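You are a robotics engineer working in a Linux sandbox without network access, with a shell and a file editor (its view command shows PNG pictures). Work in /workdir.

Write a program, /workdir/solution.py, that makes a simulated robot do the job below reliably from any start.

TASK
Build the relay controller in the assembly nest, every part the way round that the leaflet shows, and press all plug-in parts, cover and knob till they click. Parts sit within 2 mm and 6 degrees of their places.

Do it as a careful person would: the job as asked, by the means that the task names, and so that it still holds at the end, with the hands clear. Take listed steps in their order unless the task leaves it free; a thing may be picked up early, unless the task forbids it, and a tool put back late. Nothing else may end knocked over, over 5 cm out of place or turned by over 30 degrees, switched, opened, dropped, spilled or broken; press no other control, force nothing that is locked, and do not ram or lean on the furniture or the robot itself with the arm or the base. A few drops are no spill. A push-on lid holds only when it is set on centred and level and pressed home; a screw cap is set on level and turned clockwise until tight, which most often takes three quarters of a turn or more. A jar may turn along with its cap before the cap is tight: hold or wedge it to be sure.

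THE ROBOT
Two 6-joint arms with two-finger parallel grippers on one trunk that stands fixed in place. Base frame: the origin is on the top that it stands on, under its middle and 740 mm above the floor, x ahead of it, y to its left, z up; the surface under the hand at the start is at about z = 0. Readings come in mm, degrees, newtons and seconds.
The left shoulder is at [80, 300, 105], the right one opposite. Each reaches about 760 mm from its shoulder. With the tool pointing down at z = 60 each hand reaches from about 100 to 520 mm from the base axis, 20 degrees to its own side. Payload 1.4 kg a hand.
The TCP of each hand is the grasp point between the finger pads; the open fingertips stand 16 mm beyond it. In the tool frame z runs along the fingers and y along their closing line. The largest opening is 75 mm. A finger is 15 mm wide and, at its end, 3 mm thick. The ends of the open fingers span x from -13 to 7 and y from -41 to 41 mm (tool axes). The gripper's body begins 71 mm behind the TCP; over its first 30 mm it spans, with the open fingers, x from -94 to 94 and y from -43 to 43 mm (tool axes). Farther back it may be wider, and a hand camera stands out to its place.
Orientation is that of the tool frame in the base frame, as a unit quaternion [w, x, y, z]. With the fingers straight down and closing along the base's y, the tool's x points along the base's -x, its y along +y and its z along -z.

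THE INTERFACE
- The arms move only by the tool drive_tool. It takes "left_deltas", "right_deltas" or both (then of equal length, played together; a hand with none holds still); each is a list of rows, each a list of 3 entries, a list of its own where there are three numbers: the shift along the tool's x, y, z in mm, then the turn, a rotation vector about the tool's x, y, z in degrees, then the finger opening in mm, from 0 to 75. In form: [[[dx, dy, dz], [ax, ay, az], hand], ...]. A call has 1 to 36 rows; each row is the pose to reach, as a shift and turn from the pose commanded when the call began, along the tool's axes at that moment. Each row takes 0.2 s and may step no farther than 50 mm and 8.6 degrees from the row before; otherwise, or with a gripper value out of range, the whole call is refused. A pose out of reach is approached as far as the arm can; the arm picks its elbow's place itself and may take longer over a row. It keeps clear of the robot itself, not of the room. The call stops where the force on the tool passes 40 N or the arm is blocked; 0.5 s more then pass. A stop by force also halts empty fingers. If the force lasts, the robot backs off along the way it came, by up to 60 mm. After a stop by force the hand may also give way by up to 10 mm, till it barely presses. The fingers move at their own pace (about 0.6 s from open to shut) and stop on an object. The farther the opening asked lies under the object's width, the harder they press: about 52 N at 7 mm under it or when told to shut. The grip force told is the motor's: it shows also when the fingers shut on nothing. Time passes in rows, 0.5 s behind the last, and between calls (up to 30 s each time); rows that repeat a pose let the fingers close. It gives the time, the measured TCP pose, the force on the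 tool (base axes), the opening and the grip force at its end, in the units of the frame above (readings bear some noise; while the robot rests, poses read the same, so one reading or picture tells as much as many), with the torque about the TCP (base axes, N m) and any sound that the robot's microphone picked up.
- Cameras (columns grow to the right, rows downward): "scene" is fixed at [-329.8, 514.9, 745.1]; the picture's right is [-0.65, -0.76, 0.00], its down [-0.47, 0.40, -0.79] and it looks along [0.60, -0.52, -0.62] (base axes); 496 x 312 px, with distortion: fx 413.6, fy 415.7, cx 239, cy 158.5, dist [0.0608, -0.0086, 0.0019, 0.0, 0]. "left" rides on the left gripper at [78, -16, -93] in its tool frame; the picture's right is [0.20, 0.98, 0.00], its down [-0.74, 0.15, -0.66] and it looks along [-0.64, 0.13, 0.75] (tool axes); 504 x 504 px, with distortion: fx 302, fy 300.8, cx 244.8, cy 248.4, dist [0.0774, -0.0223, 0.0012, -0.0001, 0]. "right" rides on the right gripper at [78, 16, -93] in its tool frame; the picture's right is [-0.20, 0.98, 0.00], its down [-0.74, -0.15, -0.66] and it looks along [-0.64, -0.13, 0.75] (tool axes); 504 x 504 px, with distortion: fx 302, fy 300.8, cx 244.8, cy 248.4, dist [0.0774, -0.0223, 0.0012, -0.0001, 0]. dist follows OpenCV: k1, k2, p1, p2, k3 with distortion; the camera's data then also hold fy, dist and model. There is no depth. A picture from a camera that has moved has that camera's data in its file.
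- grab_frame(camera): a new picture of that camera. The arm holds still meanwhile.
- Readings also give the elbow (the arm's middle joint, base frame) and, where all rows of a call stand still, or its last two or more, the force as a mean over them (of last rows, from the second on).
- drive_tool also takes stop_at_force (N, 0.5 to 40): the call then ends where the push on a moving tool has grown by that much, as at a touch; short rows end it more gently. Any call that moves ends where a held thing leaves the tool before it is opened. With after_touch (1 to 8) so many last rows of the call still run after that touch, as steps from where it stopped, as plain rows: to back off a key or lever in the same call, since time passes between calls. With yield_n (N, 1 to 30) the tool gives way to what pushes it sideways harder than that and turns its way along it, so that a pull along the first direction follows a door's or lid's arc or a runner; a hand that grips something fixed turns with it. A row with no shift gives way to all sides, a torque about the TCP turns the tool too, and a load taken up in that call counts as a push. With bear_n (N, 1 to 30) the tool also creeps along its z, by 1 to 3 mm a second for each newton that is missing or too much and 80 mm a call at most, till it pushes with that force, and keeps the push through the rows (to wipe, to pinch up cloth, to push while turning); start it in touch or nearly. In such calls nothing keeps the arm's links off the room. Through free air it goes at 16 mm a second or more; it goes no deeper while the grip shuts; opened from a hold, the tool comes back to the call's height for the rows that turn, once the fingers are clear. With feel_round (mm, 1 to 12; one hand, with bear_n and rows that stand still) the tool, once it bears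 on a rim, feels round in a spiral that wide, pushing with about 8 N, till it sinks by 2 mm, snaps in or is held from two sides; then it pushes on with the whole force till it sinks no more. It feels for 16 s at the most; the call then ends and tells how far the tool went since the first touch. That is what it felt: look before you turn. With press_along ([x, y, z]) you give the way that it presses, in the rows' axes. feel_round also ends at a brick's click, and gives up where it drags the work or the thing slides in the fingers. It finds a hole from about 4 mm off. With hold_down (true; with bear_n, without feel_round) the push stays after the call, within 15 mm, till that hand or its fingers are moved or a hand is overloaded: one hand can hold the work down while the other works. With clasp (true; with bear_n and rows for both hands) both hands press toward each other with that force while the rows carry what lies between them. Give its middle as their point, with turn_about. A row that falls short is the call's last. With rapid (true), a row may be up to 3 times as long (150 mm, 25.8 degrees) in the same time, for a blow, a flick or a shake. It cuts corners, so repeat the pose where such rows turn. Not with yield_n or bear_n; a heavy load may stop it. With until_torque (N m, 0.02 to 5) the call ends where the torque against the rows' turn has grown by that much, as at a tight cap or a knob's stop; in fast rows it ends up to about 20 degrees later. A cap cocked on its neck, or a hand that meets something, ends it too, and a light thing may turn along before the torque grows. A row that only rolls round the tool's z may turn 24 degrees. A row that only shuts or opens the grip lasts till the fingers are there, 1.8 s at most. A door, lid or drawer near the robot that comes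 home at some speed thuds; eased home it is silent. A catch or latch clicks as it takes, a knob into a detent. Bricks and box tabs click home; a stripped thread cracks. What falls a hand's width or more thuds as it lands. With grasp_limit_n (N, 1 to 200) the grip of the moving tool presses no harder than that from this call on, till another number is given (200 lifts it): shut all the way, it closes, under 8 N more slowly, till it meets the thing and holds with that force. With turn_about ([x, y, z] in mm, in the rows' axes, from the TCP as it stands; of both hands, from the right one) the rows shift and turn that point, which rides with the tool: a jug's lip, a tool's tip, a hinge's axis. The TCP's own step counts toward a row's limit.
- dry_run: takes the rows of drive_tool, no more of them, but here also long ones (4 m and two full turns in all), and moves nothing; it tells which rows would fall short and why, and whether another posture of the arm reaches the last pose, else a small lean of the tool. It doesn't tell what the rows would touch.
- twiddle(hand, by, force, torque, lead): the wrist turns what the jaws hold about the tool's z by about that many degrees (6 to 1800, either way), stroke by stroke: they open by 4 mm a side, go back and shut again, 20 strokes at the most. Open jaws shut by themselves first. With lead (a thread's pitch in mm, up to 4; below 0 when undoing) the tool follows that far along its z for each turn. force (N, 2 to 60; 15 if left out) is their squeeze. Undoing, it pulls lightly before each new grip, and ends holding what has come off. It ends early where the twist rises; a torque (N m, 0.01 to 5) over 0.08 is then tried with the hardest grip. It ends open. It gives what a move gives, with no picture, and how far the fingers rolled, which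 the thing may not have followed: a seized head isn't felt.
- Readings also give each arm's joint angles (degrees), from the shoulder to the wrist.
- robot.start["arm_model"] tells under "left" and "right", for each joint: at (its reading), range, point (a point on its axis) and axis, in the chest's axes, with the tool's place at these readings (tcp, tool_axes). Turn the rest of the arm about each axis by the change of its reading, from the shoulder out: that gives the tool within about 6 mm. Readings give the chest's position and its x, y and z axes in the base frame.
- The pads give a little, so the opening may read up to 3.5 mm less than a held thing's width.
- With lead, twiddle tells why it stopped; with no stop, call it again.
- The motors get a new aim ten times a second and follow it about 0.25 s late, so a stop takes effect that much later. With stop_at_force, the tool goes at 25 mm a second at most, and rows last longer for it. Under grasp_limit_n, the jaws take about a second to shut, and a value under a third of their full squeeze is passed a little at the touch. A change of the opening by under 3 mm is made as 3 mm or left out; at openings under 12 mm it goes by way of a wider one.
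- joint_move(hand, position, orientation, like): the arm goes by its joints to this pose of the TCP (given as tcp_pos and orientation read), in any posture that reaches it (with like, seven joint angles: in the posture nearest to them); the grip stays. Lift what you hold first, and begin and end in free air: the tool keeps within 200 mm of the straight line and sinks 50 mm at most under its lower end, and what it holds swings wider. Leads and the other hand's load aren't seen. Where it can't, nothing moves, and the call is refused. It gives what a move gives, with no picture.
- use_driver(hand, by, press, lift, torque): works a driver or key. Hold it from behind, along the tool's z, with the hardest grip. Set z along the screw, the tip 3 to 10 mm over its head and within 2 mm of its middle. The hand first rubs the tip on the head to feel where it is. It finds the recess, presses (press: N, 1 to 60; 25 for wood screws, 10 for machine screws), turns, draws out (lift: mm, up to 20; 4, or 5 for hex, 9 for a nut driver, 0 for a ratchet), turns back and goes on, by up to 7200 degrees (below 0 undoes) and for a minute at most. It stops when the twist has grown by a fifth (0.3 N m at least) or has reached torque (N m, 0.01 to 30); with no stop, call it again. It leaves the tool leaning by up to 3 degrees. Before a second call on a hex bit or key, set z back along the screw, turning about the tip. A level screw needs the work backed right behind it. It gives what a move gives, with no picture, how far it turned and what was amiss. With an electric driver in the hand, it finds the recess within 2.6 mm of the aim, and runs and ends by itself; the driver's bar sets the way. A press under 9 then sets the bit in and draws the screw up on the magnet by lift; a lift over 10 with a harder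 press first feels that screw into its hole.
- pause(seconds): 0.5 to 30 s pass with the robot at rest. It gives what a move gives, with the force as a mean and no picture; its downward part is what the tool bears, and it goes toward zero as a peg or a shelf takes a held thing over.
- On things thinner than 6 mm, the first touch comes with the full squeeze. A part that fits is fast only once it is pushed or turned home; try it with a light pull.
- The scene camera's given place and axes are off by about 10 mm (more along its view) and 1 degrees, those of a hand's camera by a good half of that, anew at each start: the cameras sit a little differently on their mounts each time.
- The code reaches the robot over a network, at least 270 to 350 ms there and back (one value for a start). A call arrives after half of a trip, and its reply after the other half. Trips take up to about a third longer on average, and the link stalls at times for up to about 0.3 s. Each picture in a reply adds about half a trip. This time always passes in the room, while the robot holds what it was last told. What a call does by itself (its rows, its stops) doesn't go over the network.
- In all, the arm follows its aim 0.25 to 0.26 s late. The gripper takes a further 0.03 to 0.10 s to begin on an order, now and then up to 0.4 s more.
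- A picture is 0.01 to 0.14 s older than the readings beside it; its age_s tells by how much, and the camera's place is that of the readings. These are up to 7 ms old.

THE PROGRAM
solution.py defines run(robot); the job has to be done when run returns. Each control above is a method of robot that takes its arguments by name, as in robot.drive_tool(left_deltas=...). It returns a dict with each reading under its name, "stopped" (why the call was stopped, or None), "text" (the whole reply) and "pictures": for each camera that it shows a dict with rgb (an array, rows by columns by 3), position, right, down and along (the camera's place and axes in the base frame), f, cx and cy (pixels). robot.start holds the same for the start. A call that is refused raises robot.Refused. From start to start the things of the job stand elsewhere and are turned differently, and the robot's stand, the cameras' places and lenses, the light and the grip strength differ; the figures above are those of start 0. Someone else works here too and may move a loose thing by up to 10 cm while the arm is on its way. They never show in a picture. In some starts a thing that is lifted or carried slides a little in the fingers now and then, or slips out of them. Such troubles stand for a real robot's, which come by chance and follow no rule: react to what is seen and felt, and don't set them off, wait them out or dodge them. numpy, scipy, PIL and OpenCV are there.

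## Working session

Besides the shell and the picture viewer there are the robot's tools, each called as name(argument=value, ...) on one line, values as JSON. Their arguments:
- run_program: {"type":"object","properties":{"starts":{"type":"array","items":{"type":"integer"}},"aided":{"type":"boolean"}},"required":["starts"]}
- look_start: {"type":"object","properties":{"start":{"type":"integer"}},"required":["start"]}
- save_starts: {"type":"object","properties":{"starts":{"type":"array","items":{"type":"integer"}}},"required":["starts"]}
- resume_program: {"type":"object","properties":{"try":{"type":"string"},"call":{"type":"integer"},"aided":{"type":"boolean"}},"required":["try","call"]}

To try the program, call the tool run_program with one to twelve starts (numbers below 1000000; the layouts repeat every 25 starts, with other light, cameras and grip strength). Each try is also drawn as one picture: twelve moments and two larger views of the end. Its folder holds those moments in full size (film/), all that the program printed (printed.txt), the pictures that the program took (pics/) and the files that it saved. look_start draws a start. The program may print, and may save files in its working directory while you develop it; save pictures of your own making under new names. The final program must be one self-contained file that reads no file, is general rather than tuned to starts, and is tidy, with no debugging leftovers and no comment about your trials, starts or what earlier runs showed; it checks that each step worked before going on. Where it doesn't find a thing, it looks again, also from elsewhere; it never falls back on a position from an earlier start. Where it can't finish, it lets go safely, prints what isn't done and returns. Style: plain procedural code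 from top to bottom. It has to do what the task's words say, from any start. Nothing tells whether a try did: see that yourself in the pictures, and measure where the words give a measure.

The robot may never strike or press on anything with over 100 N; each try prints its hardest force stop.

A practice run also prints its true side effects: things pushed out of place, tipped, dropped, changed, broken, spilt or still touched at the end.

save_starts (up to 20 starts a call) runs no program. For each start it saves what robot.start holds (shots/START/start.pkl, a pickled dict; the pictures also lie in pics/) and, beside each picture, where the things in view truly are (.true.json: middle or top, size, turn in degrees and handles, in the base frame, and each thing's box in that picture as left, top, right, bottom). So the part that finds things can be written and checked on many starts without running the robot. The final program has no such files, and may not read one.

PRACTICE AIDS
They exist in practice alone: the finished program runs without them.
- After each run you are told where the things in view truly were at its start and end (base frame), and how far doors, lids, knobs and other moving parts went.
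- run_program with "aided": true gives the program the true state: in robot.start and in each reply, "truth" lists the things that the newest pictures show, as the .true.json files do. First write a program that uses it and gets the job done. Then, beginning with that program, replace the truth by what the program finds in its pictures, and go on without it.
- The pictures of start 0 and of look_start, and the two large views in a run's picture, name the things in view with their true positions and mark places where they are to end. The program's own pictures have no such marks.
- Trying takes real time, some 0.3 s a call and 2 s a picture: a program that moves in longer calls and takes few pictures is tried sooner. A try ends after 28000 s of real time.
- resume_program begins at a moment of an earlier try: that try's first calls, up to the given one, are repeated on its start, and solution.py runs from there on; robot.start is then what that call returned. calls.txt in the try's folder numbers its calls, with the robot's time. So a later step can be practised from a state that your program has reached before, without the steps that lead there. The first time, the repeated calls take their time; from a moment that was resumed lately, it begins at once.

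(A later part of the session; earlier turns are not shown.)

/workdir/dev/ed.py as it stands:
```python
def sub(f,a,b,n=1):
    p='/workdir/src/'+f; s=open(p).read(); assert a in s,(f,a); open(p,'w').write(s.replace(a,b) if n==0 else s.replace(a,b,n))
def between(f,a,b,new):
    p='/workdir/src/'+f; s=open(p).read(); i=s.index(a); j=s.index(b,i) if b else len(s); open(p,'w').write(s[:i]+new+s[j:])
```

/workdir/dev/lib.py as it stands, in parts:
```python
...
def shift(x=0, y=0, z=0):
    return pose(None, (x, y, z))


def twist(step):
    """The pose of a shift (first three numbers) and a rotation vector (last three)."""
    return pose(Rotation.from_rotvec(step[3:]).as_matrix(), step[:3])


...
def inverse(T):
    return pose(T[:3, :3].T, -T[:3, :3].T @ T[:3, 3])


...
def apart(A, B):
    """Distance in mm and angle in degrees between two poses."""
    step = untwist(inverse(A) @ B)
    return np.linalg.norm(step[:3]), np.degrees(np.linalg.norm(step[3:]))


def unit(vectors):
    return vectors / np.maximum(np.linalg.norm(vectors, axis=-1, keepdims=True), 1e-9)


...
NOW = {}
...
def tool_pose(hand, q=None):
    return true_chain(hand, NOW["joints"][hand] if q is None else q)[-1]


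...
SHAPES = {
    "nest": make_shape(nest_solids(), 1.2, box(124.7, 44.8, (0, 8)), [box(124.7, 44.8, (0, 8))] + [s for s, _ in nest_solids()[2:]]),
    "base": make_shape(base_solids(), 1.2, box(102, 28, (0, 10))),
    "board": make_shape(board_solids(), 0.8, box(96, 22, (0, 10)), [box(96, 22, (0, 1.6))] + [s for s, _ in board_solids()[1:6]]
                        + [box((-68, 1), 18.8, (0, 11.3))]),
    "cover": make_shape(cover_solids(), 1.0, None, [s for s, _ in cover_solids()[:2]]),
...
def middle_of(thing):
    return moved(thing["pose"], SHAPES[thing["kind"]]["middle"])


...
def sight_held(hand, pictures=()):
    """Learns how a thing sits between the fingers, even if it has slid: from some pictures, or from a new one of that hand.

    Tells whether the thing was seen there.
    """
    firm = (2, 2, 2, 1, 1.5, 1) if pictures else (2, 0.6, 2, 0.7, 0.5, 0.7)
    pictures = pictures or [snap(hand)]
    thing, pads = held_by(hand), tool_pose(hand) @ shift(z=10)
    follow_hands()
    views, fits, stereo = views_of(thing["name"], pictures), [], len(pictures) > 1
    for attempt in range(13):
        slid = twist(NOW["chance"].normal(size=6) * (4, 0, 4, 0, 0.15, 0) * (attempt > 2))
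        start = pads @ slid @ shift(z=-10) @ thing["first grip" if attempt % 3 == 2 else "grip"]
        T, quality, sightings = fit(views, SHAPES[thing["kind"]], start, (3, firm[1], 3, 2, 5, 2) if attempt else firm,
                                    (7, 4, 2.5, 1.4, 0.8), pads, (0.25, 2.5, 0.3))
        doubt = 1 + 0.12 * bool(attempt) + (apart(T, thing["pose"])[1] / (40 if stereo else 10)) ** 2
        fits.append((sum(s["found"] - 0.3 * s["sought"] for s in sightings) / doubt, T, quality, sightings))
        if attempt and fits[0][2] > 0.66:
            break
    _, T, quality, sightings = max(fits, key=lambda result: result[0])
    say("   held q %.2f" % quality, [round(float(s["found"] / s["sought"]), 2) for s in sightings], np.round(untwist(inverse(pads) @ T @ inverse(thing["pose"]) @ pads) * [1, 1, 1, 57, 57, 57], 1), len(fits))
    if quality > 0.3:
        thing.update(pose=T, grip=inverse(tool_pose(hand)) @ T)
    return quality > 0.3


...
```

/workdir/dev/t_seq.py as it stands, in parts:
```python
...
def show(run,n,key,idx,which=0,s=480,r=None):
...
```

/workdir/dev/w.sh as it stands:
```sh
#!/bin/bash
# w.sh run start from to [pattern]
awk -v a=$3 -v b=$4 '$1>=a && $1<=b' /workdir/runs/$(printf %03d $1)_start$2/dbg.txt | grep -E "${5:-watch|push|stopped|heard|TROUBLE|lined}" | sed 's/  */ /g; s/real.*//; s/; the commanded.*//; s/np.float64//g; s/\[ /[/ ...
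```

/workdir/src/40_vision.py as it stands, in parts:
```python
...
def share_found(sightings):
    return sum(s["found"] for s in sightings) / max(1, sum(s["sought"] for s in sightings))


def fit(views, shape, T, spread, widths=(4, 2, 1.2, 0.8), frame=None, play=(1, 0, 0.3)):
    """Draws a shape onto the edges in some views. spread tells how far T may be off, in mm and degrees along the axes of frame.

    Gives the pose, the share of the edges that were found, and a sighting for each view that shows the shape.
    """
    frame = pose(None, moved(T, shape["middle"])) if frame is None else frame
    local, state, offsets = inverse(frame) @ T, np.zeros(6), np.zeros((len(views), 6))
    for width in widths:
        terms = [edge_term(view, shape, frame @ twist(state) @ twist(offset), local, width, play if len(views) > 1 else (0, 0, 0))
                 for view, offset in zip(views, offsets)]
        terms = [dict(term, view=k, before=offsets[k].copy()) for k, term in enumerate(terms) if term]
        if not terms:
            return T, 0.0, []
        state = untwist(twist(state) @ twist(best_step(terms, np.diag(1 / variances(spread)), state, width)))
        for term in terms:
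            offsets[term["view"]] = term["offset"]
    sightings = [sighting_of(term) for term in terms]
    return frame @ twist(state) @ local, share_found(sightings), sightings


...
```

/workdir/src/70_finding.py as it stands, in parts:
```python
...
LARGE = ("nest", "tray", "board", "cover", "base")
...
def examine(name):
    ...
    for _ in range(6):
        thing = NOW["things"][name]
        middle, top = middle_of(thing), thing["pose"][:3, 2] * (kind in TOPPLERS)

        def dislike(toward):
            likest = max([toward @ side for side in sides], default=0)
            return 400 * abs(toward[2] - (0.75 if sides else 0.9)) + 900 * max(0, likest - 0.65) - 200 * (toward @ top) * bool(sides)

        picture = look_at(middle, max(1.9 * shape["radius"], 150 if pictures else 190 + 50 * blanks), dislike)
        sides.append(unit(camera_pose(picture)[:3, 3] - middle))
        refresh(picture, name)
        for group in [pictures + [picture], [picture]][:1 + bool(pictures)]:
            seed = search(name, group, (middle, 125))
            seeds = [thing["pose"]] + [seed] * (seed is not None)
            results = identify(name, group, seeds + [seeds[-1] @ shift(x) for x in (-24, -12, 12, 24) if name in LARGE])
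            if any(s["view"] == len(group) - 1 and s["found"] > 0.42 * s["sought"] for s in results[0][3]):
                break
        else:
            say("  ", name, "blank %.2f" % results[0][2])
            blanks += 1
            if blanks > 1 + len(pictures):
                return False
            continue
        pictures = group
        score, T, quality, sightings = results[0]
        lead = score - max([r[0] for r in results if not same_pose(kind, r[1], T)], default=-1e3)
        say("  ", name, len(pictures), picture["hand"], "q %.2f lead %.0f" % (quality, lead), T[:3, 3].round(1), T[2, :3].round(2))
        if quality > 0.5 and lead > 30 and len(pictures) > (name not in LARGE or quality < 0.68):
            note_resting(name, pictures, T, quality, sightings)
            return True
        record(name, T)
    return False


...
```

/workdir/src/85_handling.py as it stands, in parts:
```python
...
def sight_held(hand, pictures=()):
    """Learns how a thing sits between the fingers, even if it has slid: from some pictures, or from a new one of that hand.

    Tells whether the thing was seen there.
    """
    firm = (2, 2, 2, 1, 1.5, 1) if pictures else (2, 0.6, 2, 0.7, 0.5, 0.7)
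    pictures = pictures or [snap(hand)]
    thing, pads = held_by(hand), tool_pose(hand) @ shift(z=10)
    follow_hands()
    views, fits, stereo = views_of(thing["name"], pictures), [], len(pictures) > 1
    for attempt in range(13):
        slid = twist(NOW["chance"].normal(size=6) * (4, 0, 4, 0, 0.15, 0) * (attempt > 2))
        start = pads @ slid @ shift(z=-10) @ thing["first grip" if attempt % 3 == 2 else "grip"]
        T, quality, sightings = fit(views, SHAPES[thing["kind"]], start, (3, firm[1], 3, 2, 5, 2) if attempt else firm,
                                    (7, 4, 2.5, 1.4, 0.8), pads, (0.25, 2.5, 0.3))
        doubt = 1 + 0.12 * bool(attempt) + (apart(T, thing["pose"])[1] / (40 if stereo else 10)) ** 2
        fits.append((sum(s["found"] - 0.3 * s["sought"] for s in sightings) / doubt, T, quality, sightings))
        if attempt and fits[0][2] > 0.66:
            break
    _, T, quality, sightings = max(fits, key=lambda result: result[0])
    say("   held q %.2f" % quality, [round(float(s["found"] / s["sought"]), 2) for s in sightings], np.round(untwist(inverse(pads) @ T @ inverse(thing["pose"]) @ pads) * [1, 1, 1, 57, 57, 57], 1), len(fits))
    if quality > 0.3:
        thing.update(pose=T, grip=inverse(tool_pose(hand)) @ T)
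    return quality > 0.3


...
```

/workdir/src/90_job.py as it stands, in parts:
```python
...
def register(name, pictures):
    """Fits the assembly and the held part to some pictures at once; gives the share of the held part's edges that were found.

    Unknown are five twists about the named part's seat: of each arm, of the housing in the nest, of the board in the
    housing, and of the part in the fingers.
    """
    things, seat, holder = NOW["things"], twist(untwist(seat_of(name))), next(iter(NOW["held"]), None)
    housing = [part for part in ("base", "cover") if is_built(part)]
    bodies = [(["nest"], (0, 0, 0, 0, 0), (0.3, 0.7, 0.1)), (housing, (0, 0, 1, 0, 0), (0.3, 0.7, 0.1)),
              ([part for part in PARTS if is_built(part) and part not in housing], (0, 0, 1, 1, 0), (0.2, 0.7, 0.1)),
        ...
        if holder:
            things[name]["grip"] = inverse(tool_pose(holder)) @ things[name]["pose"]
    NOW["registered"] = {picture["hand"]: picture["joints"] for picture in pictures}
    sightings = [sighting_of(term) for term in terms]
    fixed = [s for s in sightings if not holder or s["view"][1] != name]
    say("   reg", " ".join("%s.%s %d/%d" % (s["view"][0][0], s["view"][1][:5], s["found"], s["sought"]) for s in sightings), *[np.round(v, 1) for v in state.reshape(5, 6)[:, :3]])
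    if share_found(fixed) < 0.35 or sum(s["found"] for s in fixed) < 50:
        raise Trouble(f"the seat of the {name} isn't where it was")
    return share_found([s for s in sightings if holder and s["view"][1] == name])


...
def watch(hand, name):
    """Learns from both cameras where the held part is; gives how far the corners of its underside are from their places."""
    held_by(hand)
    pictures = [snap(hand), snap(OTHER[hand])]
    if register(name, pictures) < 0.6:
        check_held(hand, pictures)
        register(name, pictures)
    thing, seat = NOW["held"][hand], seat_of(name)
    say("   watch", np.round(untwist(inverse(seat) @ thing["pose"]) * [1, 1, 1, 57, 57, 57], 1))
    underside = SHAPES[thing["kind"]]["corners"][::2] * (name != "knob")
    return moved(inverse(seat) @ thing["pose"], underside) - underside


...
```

```bash
cd /workdir/dev; python - <<'E'
from ed import *
sub('70_finding.py','len(pictures) > (name not in LARGE or quality < 0.68)','len(pictures) > 1')
sub('70_finding.py','for x in (-24, -12, 12, 24) if name in LARGE','for x in (-36, -24, -12, 12, 24, 36) if name in LARGE')
sub('70_finding.py','max(1.9 * shape["radius"], 150','max(2.2 * shape["radius"], 150')
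E
cd ..; ./build.sh; cd dev; cat t_seq.py; K=teal A=1 python t_seq.py 21 202 209 2>&1 | cut -c1-200 | head -60
```

```text
from dbg import *
import sys,lib,os
def seqs(run,n):
    M=marks(run,n)
    for i,(tag,c,st,raw) in enumerate(M):
        if tag.startswith('held'):
            raws=[];j=i+1
            while j<len(M):
                raws+=[(r,k==0 and j>i+1) for k,r in enumerate(M[j][3])]
                if not M[j][0].startswith('lined'): break
                j+=1
            yield tag[5:],c,st,raws
def play(name,st,raws,most=99):
    enter(st); hand=next(iter(NOW['held'])); out=[]; NOW['registered']={}; NOW['held'][hand].setdefault('first grip',NOW['held'][hand]['grip'])
    if 'registered' not in st:
        for t in NOW['things'].values():
            if t['built']: t['pose']=NOW['things']['nest']['pose']@SEATS[t['name']][0]
    for (a,peck),(b,_) in list(zip(raws[::2],raws[1::2]))[:most]:
        if a[1]!=hand or b[1]==hand: break
        P=[]
        for p,h,j,g in (a,b):
            NOW['joints'],NOW['gap']=dict(j),dict(g); P.append(develop(p,h))
        it=iter(P); lib.snap=lambda h:next(it); log=[]; lib.say=lambda *a:log.append(a); t=time.process_time()
        try: lib.watch(hand,name)
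        except Trouble as e: print('  ',e); continue
        reg=[a for a in log if 'reg' in a[0]]
        print('  *' if peck else '   ',log[-1][1],'S' if len(reg)>1 else ' ',*(reg[-1][1:] if os.environ.get('A') else []),'%.1fs'%(time.process_time()-t))
    print('     stack',*[np.round((inverse(NOW['things']['nest']['pose']@SEATS[k][0])@NOW['things'][k]['pose'])[:3,3],1) for k in ('base','board') if is_built(k)])
if __name__=='__main__':
  for n in sys.argv[2:]:
    for name,c,st,raws in seqs(int(sys.argv[1]),int(n)):
        if os.environ.get('K','') in name: print(n,c,name); play(name,st,raws,int(os.environ.get('N',99)))
def show(run,n,key,idx,which=0,s=480,r=None):
    name,c,st,raws=[q for q in seqs(run,n) if key in q[0]][which]; ims=[]
    keep=lib.register; cnt=[0]; w=lib.watch
    def watch2(hand,nm):
        P=[]; sn=lib.snap
        def snap2(h): P.append(sn(h)); return P[-1]
        lib.snap=snap2
        try: return w(hand,nm)
        finally:
            if cnt[0] in idx:
                for p in P:
                    b=[0,0,504,504]
                    if r:
                        u=project(p,moved(inverse(camera_pose(p)),seat_of(nm)[:3,3]+(0,0,15))); k=int(r*302/np.linalg.norm(camera_pose(p)[:3,3]-seat_of(nm)[:3,3])); b=np.clip([u[0]-k,u[1]-k,u[0]+k,u[1]+k],0,504).astype(int)
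                    sc=held()+asm(); ims.append(overlay(p,sc+[(finger_shape(g),tool_pose(h,q)) for h,(q,g) in p['hands'].items()],box=b,s=s,gamma=.8,ks=range(len(sc))))
            cnt[0]+=1
    lib.watch=watch2; play(name,st,raws,max(idx)+1); lib.watch=w; return ims
202 227 teal relay
    [-5.5  1.1  8.2  0.   0.1 -0.8]   r.nest 294/353 r.base 125/163 r.board 39/150 r.teal  101/131 l.nest 247/315 l.base 97/118 l.board 165/240 l.teal  11/36 [-1.6 -0.8 -0.1] [-5.2 -0.9 -7.2] [ 0.2 -0
    [-6.1  1.2  8.2  0.5  2.8 -1.1]   r.nest 291/343 r.base 93/120 r.board 98/215 r.teal  104/138 l.nest 251/317 l.base 95/116 l.board 170/244 l.teal  10/38 [ 0.1 -0.1 -0.1] [ 1.5 -0.2 -0.3] [-0.  -0.
  * [-5.9 -0.8  7.4  0.3  3.4 -1.5]   r.nest 281/331 r.base 86/131 r.board 105/251 r.teal  101/138 l.nest 244/313 l.base 91/111 l.board 158/231 l.teal  14/35 [ 0.4 -0.   0.1] [ 0.6 -0.4  1.4] [-0.5  0
     stack [-0.3 -0.3 -0. ] [-0.6 -0.9  0. ]
209 280 teal relay
    [ 0.7  0.1 15.5 -0.   1.1 -0.6]   r.nest 681/779 r.base 115/138 r.board 325/451 r.teal  92/109 l.nest 291/375 l.base 160/210 l.board 185/244 l.teal  46/62 [-2.2 -1.9 -0.5] [ 1.2 -0.7 -0.4] [ 0.3 -
    [-1.   0.3 14.9  0.4  1.2 -0.8]   r.nest 677/770 r.base 112/135 r.board 327/456 r.teal  77/92 l.nest 291/376 l.base 160/203 l.board 182/243 l.teal  46/59 [ 0.1  0.1 -0. ] [-0.5  0.3 -0.2] [ 0.  -0
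  * [-1.6  0.3  5.7  0.5  1.3 -1.3]   r.nest 681/774 r.base 126/152 r.board 306/433 r.teal  66/80 l.nest 291/380 l.base 161/207 l.board 168/219 l.teal  38/52 [ 0.1 -0.1 -0. ] [-0.2 -0.6  1.1] [-0.   0
    [-1.9  0.2  5.7  0.6  2.2 -1.6]   r.nest 699/792 r.base 123/147 r.board 300/427 r.teal  67/81 l.nest 291/382 l.base 169/208 l.board 163/217 l.teal  34/51 [ 0.1  0.  -0. ] [ 0.9  0.1 -0.4] [-0.3 -0
    [-2.3 -0.   9.   0.6  2.8 -1.4]   r.nest 697/790 r.base 127/153 r.board 323/449 r.teal  63/76 l.nest 286/375 l.base 174/214 l.board 173/231 l.teal  37/52 [ 0.  0. -0.] [-0.3  0.1 -0.4] [-0.  -0.1 
  * [-2.3  0.3  5.6  0.4  2.2 -0.8]   r.nest 653/740 r.base 126/150 r.board 329/446 r.teal  73/88 l.nest 290/381 l.base 171/213 l.board 172/228 l.teal  38/51 [ 0. -0.  0.] [-0.4 -0.4  0.8] [-0.1 -0.1 
    [-2.6  0.5  5.7  0.1  1.9 -1.3]   r.nest 642/727 r.base 103/124 r.board 292/394 r.teal  62/79 l.nest 289/377 l.base 168/211 l.board 160/220 l.teal  38/50 [0. 0. 0.] [ 0.6  0.6 -0.4] [-0.3 -0.1  0.
    [-3.1 -0.2  8.7  0.1  2.8 -0.7]   r.nest 639/727 r.base 107/132 r.board 308/410 r.teal  73/88 l.nest 288/375 l.base 167/210 l.board 176/237 l.teal  39/54 [-0.   0.1  0. ] [-0.7  0.2 -0.3] [-0.1 -0
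  * [-4.5  0.4  7.7  1.4  5.1 -0.1]   r.nest 644/724 r.base 119/144 r.board 269/373 r.teal  65/79 l.nest 290/378 l.base 169/208 l.board 171/225 l.teal  34/45 [-0.  0. -0.] [ 0.1 -1.   1.1] [-0.1  0.  
    [-3.2 -0.2  5.8  1.3  5.1 -1.2]   r.nest 651/734 r.base 118/145 r.board 284/416 r.teal  63/78 l.nest 289/378 l.base 152/192 l.board 169/225 l.teal  37/51 [-0.   0.1  0. ] [ 0.6  0.8 -0.9] [-0. -0.
    [-3.4 -0.1  9.9  1.4  5.9 -1. ]   r.nest 634/716 r.base 124/150 r.board 317/452 r.teal  78/95 l.nest 289/378 l.base 167/207 l.board 172/233 l.teal  36/49 [0. 0. 0.] [-0.6 -0.1 -0.4] [ 0. -0.  0.] 
  * [-0.2  0.3  5.4  1.4  2.  -0.3]   r.nest 686/774 r.base 123/150 r.board 299/423 r.teal  81/97 l.nest 289/376 l.base 132/169 l.board 157/214 l.teal  36/52 [-0.  0.  0.] [-0.  -0.5  1.2] [0. 0. 0.] 
     stack [-0.4 -0.5  0. ] [-0.7 -0.2  0.1]
```

```bash
cd /workdir/dev; ./w.sh 21 202 215 250 'held|watch|closed|hover|push|heard'; python - <<'E' 2>&1 | tail -5
from t_seq import *
ims=show(21,202,'teal',[0,2],s=420,r=45)
h=max(i.shape[0] for i in ims)
cv2.imwrite('../v/a.png',np.hstack([np.pad(i,((0,h-i.shape[0]),(0,0),(0,0))) for i in ims])[...,::-1])
E
```

```text
 215 408 held q 0.72 [0.72] [-0.1 0.7 -0.8 0.2 0. -0.3] 2
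 217 414 held q 0.78 [0.78] [0.1 1. -0.6 -0.3 -0. 0.2] 2
 219 420 hover q 0.74 [-2.3 0.8 7.6 0. 0.5 1. ]
 224 427 closed [0.3 -0.5 0.8 0.4 0.2 0.1] 28.1 29.0
 227 430 held q 0.77 [0.77] [-0.2 -1. -1.8 0.3 0.3 0. ] 2
 227 430 ## held teal relay 
 232 444 held q 0.62 [0.64, 0.55] [5.2 1.5 -6.2 0.5 3. -1.2] 13
 232 444 watch [3.3 0.4 11.7 0.5 -3.2 0.3]
 236 449 held q 0.64 [0.67, 0.56] [-0.2 0.4 -0.8 0. -0.7 0. ] 13
 236 449 watch [1.7 0.2 12.1 -0.1 0.2 -0.2]
 242 456 held q 0.60 [0.63, 0.53] [0.7 0. -0. -1.3 -2. 0.4] 13
 242 456 watch [-0.4 -1.4 9. -1.5 2.5 0.4]
 243 460 heard snap
 243 460 push 22 [-3.2, -4.3, 23.9]
    [-5.5  1.1  8.2  0.   0.1 -0.8]   1.5s
    [-6.1  1.2  8.2  0.5  2.8 -1.1]   1.2s
  * [-5.9 -0.8  7.4  0.3  3.4 -1.5]   1.4s
     stack [-0.3 -0.3 -0. ] [-0.6 -0.9  0. ]
```

View /workdir/v/a.png

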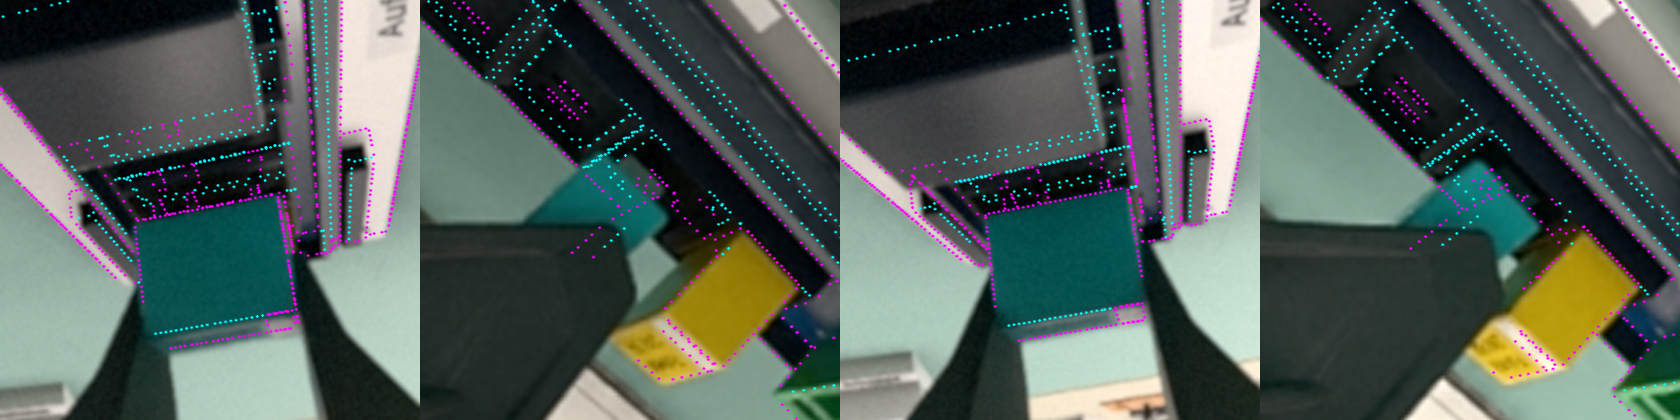

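```bash
cd /workdir/dev; python - <<'E'
from ed import *
sub('40_vision.py','''def fit(views''','''def least_share(sightings):
    """The share of the edges that were found in the worst of those views that show enough of them."""
    return min([s["found"] / s["sought"] for s in sightings if s["sought"] > 18], default=share_found(sightings))


def fit(views''')
sub('90_job.py','''    return share_found([s for s in sightings if holder and s["view"][1] == name])''','''    return least_share([s for s in sightings if holder and s["view"][1] == name])''')
sub('90_job.py','''gives the share of the held part's edges that were found.''','''gives the least share of the held part's edges that were found.''')
sub('90_job.py','if register(name, pictures) < 0.6:','if register(name, pictures) < 0.55:')
between('85_handling.py','    for attempt in range(13):','    _, T, quality, sightings = max','''    line = unit(middle_of(thing) - views[0][1][:3, 3])
    starts = [thing["pose"], thing["pose"], tool_pose(hand) @ thing["first grip"]]
    starts += [shift(*depth * line) @ thing["pose"] for depth in (-4, 4, -8, 8) if stereo]
    starts += [pads @ twist(NOW["chance"].normal(size=6) * (4, 0, 4, 0, 0.15, 0)) @ inverse(pads) @ starts[k % 3] for k in range(9)]
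    for attempt, start in enumerate(starts):
        T, quality, sightings = fit(views, SHAPES[thing["kind"]], start, (3, firm[1], 3, 2, 5, 2) if attempt else firm,
                                    (7, 4, 2.5, 1.4, 0.8), pads, (0.25, 2.5, 0.3))
        doubt = 1 + 0.12 * bool(attempt) + (apart(T, thing["pose"])[1] / (40 if stereo else 10)) ** 2
        fits.append((sum(s["found"] - 0.3 * s["sought"] for s in sightings) / doubt, T, quality, sightings))
        if attempt and least_share(fits[0][3]) > 0.66:
            break
''')
E
cd ..; ./build.sh; cd dev; K=teal A=1 python t_seq.py 21 202 | cut -c1-170;  K=green A=1 python t_seq.py 21 202 | cut -c1-200; grep -h -B3 'hover' ../runs/021_*/dbg.txt | awk '/held q/{h=1;next} /hover/{if(h)print $0} {h=0}' | sed 's/  */ /g'
```

```text
202 227 teal relay
    [ 3.3 -0.2 12.2  0.7 -0.7  0.4] S r.nest 306/360 r.base 95/116 r.board 47/147 r.teal  100/132 l.nest 251/319 l.base 94/119 l.board 171/238 l.teal  22/42 [ 0.  -0.1  0
    [ 1.7 -0.7 11.9  0.3  2.4 -0.3]   r.nest 286/337 r.base 82/107 r.board 63/230 r.teal  89/121 l.nest 252/318 l.base 95/119 l.board 176/238 l.teal  27/39 [0.1 0.  0. ] 
  * [-0.7 -1.7  9.1  0.4  3.1 -0.3]   r.nest 281/332 r.base 87/127 r.board 49/185 r.teal  113/155 l.nest 245/314 l.base 102/127 l.board 170/237 l.teal  24/41 [ 0.4 -0.   
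     stack [-0.3 -0.3 -0. ] [-0.5 -1.  -0. ]
202 775 green plug
    [-5.5 -0.4 21.5 -4.2 16.2 -2.1] S l.nest 370/417 l.base 157/178 l.green 54/77 r.nest 151/191 r.base 316/371 r.green 23/39 [ 0.2 -0.1 -0.2] [ 0. -0.  0.] [ 0.2 -0.1  0. ] [0. 0. 0.] [-0.7 -0.4  0.7
    [-8.3 -1.8 19.6 -3.7 15.7 -2.5]   l.nest 371/418 l.base 161/182 l.green 66/99 r.nest 150/191 r.base 316/373 r.green 19/35 [-0.3  0.8 -0.2] [0.1 0.  0.1] [ 0.1 -0.1  0. ] [0. 0. 0.] [-1.5  0.6  0.3
  * [-6.7 -3.6 10.1 -4.2 15.6 -2.7]   l.nest 242/275 l.base 189/213 l.green 51/72 r.nest 151/192 r.base 316/374 r.green 15/25 [-0.9  0.3  0.7] [0.1 0.1 0. ] [ 0.1 -0.1  0. ] [0. 0. 0.] [ 0.  -1.2  0.3
    [-5.2 -5.9 15.8 -4.6 15.3 -3. ]   l.nest 241/275 l.base 194/219 l.board 13/18 l.green 56/81 r.nest 151/192 r.base 313/369 r.green 20/31 [ 1.1 -1.1 -0.5] [ 0.1  0.  -0. ] [0.1 0.  0. ] [ 0. -0.  0.
  * [-3.1 -0.7  9.5 -3.7  7.6 -3. ]   l.nest 225/254 l.base 192/217 l.green 50/78 r.nest 154/195 r.base 314/370 r.green 8/14 [-0.8  0.8  0.8] [0.  0.1 0. ] [ 0.  -0.1  0. ] [0. 0. 0.] [ 1.6 -0.1  0.8]
    [-2.8 -0.9  9.4 -4.6  6.6 -3.4]   l.nest 222/251 l.base 192/217 l.green 48/65 r.nest 152/192 r.base 314/371 r.green 8/14 [-0.6 -0.3 -0.4] [ 0.   0.1 -0. ] [-0.1  0.   0. ] [0. 0. 0.] [ 0.9 -0.6 -0
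    [-2.8 -0.7 11.3 -4.8  6.5 -3.4]   l.nest 222/251 l.base 190/215 l.green 73/90 r.nest 152/192 r.base 315/372 r.green 10/17 [ 0.2 -0.4 -0.3] [0.  0.1 0. ] [-0. -0.  0.] [0. 0. 0.] [-0.2 -0.7 -0.3] 1
  * [-2.5  1.4  9.7 -0.7  7.7 -0.6]   l.nest 227/257 l.base 194/221 l.green 70/93 r.nest 152/193 r.base 312/367 r.green 7/14 [0.4 0.8 0.7] [0.1 0.2 0.1] [ 0. -0.  0.] [0. 0. 0.] [-1.  -0.5  0.1] 1.2s
    [-3.2  1.3 10.4 -1.4  8.3 -0.9]   l.nest 231/261 l.base 196/224 l.green 70/92 r.nest 154/196 r.base 313/370 r.green 9/18 [ 0.  -0.7 -0.5] [ 0.   0.1 -0.1] [-0.1  0.1  0. ] [0. 0. 0.] [ 1.1 -0.3  0
    [-4.3  1.3 12.  -1.5  9.  -1.2]   l.nest 227/257 l.base 194/221 l.green 71/98 r.nest 154/197 r.base 313/368 r.green 11/18 [ 0.3 -0.6 -0.3] [-0.   0.1 -0. ] [-0.  0.  0.] [0. 0. 0.] [-0.3  0.4  0.6
  * [-5.   0.8 10.  -0.6  6.9 -1.8]   l.nest 224/253 l.base 195/223 l.green 45/60 r.nest 156/197 r.base 307/367 r.green 4/9 [0.1 1.7 1. ] [0.  0.1 0. ] [-0.  -0.1  0. ] [0. 0. 0.] [ 0.2  0.1 -0.5] 1.2
    [-5.1  0.5 10.1 -1.6  6.  -1.9]   l.nest 219/248 l.base 193/220 l.green 45/61 r.nest 154/195 r.base 307/370 r.green 4/9 [ 0.3 -1.  -0.7] [ 0.   0.1 -0.1] [-0.1  0.   0. ] [0. 0. 0.] [ 0.9 -0.1 -0.
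    [-4.9  0.9 12.6 -1.3  5.9 -1.9]   l.nest 222/251 l.base 193/220 l.green 43/60 r.nest 154/195 r.base 314/371 r.green 5/10 [ 0.  -0.4 -0.3] [-0.  0. -0.] [-0.1 -0.   0. ] [0. 0. 0.] [-0.   0.  -0.4]
  * [-6.5 -2.2  7.  -3.5 10.2 -3.5]   l.nest 230/260 l.base 187/213 l.green 53/70 r.nest 156/195 r.base 316/373 r.green 8/13 [-1.6  0.4  0.7] [ 0.  -0.1 -0. ] [-0.1  0.2  0. ] [0. 0. 0.] [ 0.  -0.2 -1
    [-7.2 -1.8  3.3 -3.2 10.8 -4.3]   l.nest 251/284 l.base 188/214 l.green 29/44 r.nest 153/194 r.base 317/376 r.green 6/11 [ 0.7 -0.5 -0.2] [-0.   0.1 -0. ] [-0.1  0.4  0. ] [0. 0. 0.] [-0.5  0.6  1
    [-6.9 -1.6  3.2 -3.5 11.2 -4. ]   l.nest 238/269 l.base 188/214 l.green 32/47 r.nest 153/193 r.base 321/379 r.green 6/12 [ 0.9  1.  -0.2] [0.  0.  0.1] [-0.1  0.2  0. ] [0. 0. 0.] [-0.1 -0.4  0.2]
    [-6.8 -1.6 11.6 -3.4 11.3 -3.8]   l.nest 233/264 l.base 193/219 l.green 47/61 r.nest 152/192 r.base 315/376 r.green 5/11 [ 0.4 -1.  -0.3] [ 0. -0.  0.] [0.  0.1 0. ] [0. 0. 0.] [ 0.9  0.5 -0.5] 1.
  * [-6.6 -1.6  6.9 -2.2 11.2 -2.3]   l.nest 240/272 l.base 192/219 l.green 49/67 r.nest 153/193 r.base 319/379 r.green 8/13 [-1.2  0.5  0.6] [-0.  0. -0.] [-0.  0.  0.] [0. 0. 0.] [-0.5  0.3  0.8] 1.
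    [-6.8 -1.4  3.2 -1.9 11.9 -3.2]   l.nest 259/294 l.base 186/212 l.green 39/52 r.nest 156/197 r.base 316/377 r.green 11/18 [ 0.9 -0.3 -0.3] [-0.1  0.1  0. ] [-0.  0.  0.] [0. 0. 0.] [-0.2 -0.2  0. 
    [-6.9 -1.4  3.1 -2.2 12.3 -2.9]   l.nest 261/295 l.base 185/211 l.green 43/56 r.nest 155/195 r.base 318/381 r.green 5/11 [ 0.5 -0.1  0.1] [0.  0.1 0. ] [0. 0. 0.] [0. 0. 0.] [-1.  -0.3 -0.3] 1.4s
     stack [-0.1 -0.7  0. ] [-0.1 -0.5  0. ]
 217 376 hover q 0.80 [ 2.4 -1.6 2.1 0.3 0.1 0.3]
 314 534 hover q 0.65 [-1.5 1. 6.5 -0.5 0.5 0.2]
 388 667 hover q 0.77 [ 1.4 -0.6 2.8 -0.1 0.9 0.2]
 594 1037 hover q 0.77 [-1.9 0.6 3.7 -0. -0.2 0.2]
 692 1207 hover q 0.69 [ 3.4 -2.5 5.3 0.2 0.5 -0.2]
 166 312 hover q 0.82 [ 1.2 5.7 3.1 -0.2 0.3 0.1]
 219 420 hover q 0.74 [-2.3 0.8 7.6 0. 0.5 1. ]
 264 501 hover q 0.76 [ 9.3 0.6 0.4 -0.4 0.4 0.6]
 335 617 hover q 0.77 [-0.5 -1.2 -2.5 0. -0.6 -0. ]
 768 1391 hover q 0.62 [ 5.1 -3. 6.3 0.5 0.5 0.3]
 268 498 hover q 0.80 [ 0.2 -1.3 2.7 -0.2 -0.7 0.3]
 356 706 hover q 0.78 [2.2 0.1 4.2 0.2 0.5 0.4]
 557 983 hover q 0.79 [ 1.6 -1.5 2.9 0.3 0.6 0.1]
 133 257 hover q 0.78 [ 4.7 -0.6 0.2 0.4 0.4 0.6]
 272 533 hover q 0.81 [-3.1 1. 2.4 0. 0.9 -0.5]
 372 707 hover q 0.79 [-3.7 -2.8 1. -0. 0.4 -0.2]
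 448 865 hover q 0.80 [ 7.4 -1.6 -1.3 0.3 0.8 -0.1]
 133 256 hover q 0.86 [ 3. -1.1 0.1 -0. 0.2 0.4]
 176 336 hover q 0.75 [ 5.8 -1.3 -2.3 0.1 0.6 -0.2]
 223 421 hover q 0.83 [ 0.9 -1.5 0.3 0.4 0.4 -0.1]
 286 535 hover q 0.83 [ 3. 1.1 8.6 0.2 -0.5 -0.1]
 325 613 hover q 0.82 [-2.1 -0.5 6.3 0.3 -0.8 0.5]
 113 199 hover q 0.84 [ 1.3 -0.1 3. 0.2 0.7 0.4]
 171 297 hover q 0.81 [ 1.8 -0.4 5.2 0.6 1.2 0.7]
 228 386 hover q 0.79 [-0.7 2.6 4.1 -0. 0.5 0.1]
 270 462 hover q 0.83 [0.9 0.1 3.5 0.7 0.6 0.1]
 457 792 hover q 0.77 [-0.5 -2.5 3.5 -0.3 -0.2 0.4]
 500 875 hover q 0.83 [-2.1 1.6 0.4 -0.5 -0.8 0.1]
```

```bash
cd /workdir/dev; ./w.sh 21 202 755 900 'held|watch|closed|hover|heard' | head -24; python - <<'E' 2>&1 | tail -1
from t_seq import *
ims=show(21,202,'green',[0,2,5,14],s=400,r=35)
h=max(i.shape[0] for i in ims); w=max(i.shape[1] for i in ims)
ims=[np.pad(i,((0,h-i.shape[0]),(0,w-i.shape[1]),(0,0))) for i in ims]
cv2.imwrite('../v/a.png',np.vstack([np.hstack(ims[0::2]),np.hstack(ims[1::2])])[...,::-1])
E
```

```text
 757 1370 hover q 0.55 [-3.8 4.1 2. -0.4 0.7 -1.4]
 762 1376 closed [0.5 -0.2 -1.5 -0.1 0.1 0.1] 29.9 31.0
 764 1378 held q 0.71 [0.71] [-2.1 -0.3 1.2 0.1 -0.5 0.5] 2
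 766 1386 held q 0.66 [0.66] [2.1 -1.7 -0.2 0.1 0.1 0.3] 13
 768 1391 hover q 0.62 [5.1 -3. 6.3 0.5 0.5 0.3]
 772 1397 closed [0.7 -1.2 -0.5 0.1 0.1 0. ] 29.9 31.0
 775 1400 held q 0.62 [0.62] [0.8 0.7 0.1 -0.3 -0.2 -0.2] 13
 775 1400 ## held green plug 
 783 1428 held q 0.65 [0.6, 0.76] [0.3 -0.8 -1.5 -0.1 2.3 -0. ] 13
 783 1428 watch [1.3 1.7 18.8 -0.7 1.2 0.6]
 786 1432 held q 0.59 [0.58, 0.65] [0.2 1.3 0.9 0.1 0.1 -0. ] 13
 786 1432 watch [-0.5 0.6 15.9 -0.2 -0. 0.1]
 796 1444 held q 0.66 [0.68, 0.56] [0.8 -1.8 -0.7 0.1 4.1 0.2] 13
 796 1444 watch [-1.3 -2. 6.8 -1.2 4.1 -0.1]
 799 1448 held q 0.66 [0.68, 0.57] [0.9 0.5 -0.4 -0.3 4.1 0.4] 13
 799 1448 watch [-1.5 -4. 13.6 -1.4 7.8 -0.4]
 806 1457 held q 0.60 [0.58, 0.67] [-1.1 -0.6 -0.6 2.3 -1.7 0.9] 13
 806 1457 watch [1.1 -0.7 7.5 -2.4 -1.5 -1. ]
 811 1465 held q 0.66 [0.68, 0.59] [-0.1 0.2 -0.1 1.9 -0.7 1.2] 13
 811 1465 watch [1. -0.9 7.7 -4.6 -2.4 -2.1]
 814 1469 held q 0.65 [0.68, 0.53] [0.1 -0.6 0.6 0.9 1. 0.8] 13
 814 1469 watch [0.7 -1. 9.3 -5.4 -1.4 -2.8]
 818 1475 held q 0.65 [0.66, 0.64] [1.6 -0.1 -1. -0.6 0.4 -0.3] 13
 818 1475 watch [0.1 1.5 8.8 0.2 0. 0.5]
     stack [-0.2 -0.7  0. ] [-0.2 -0.5  0. ]
```

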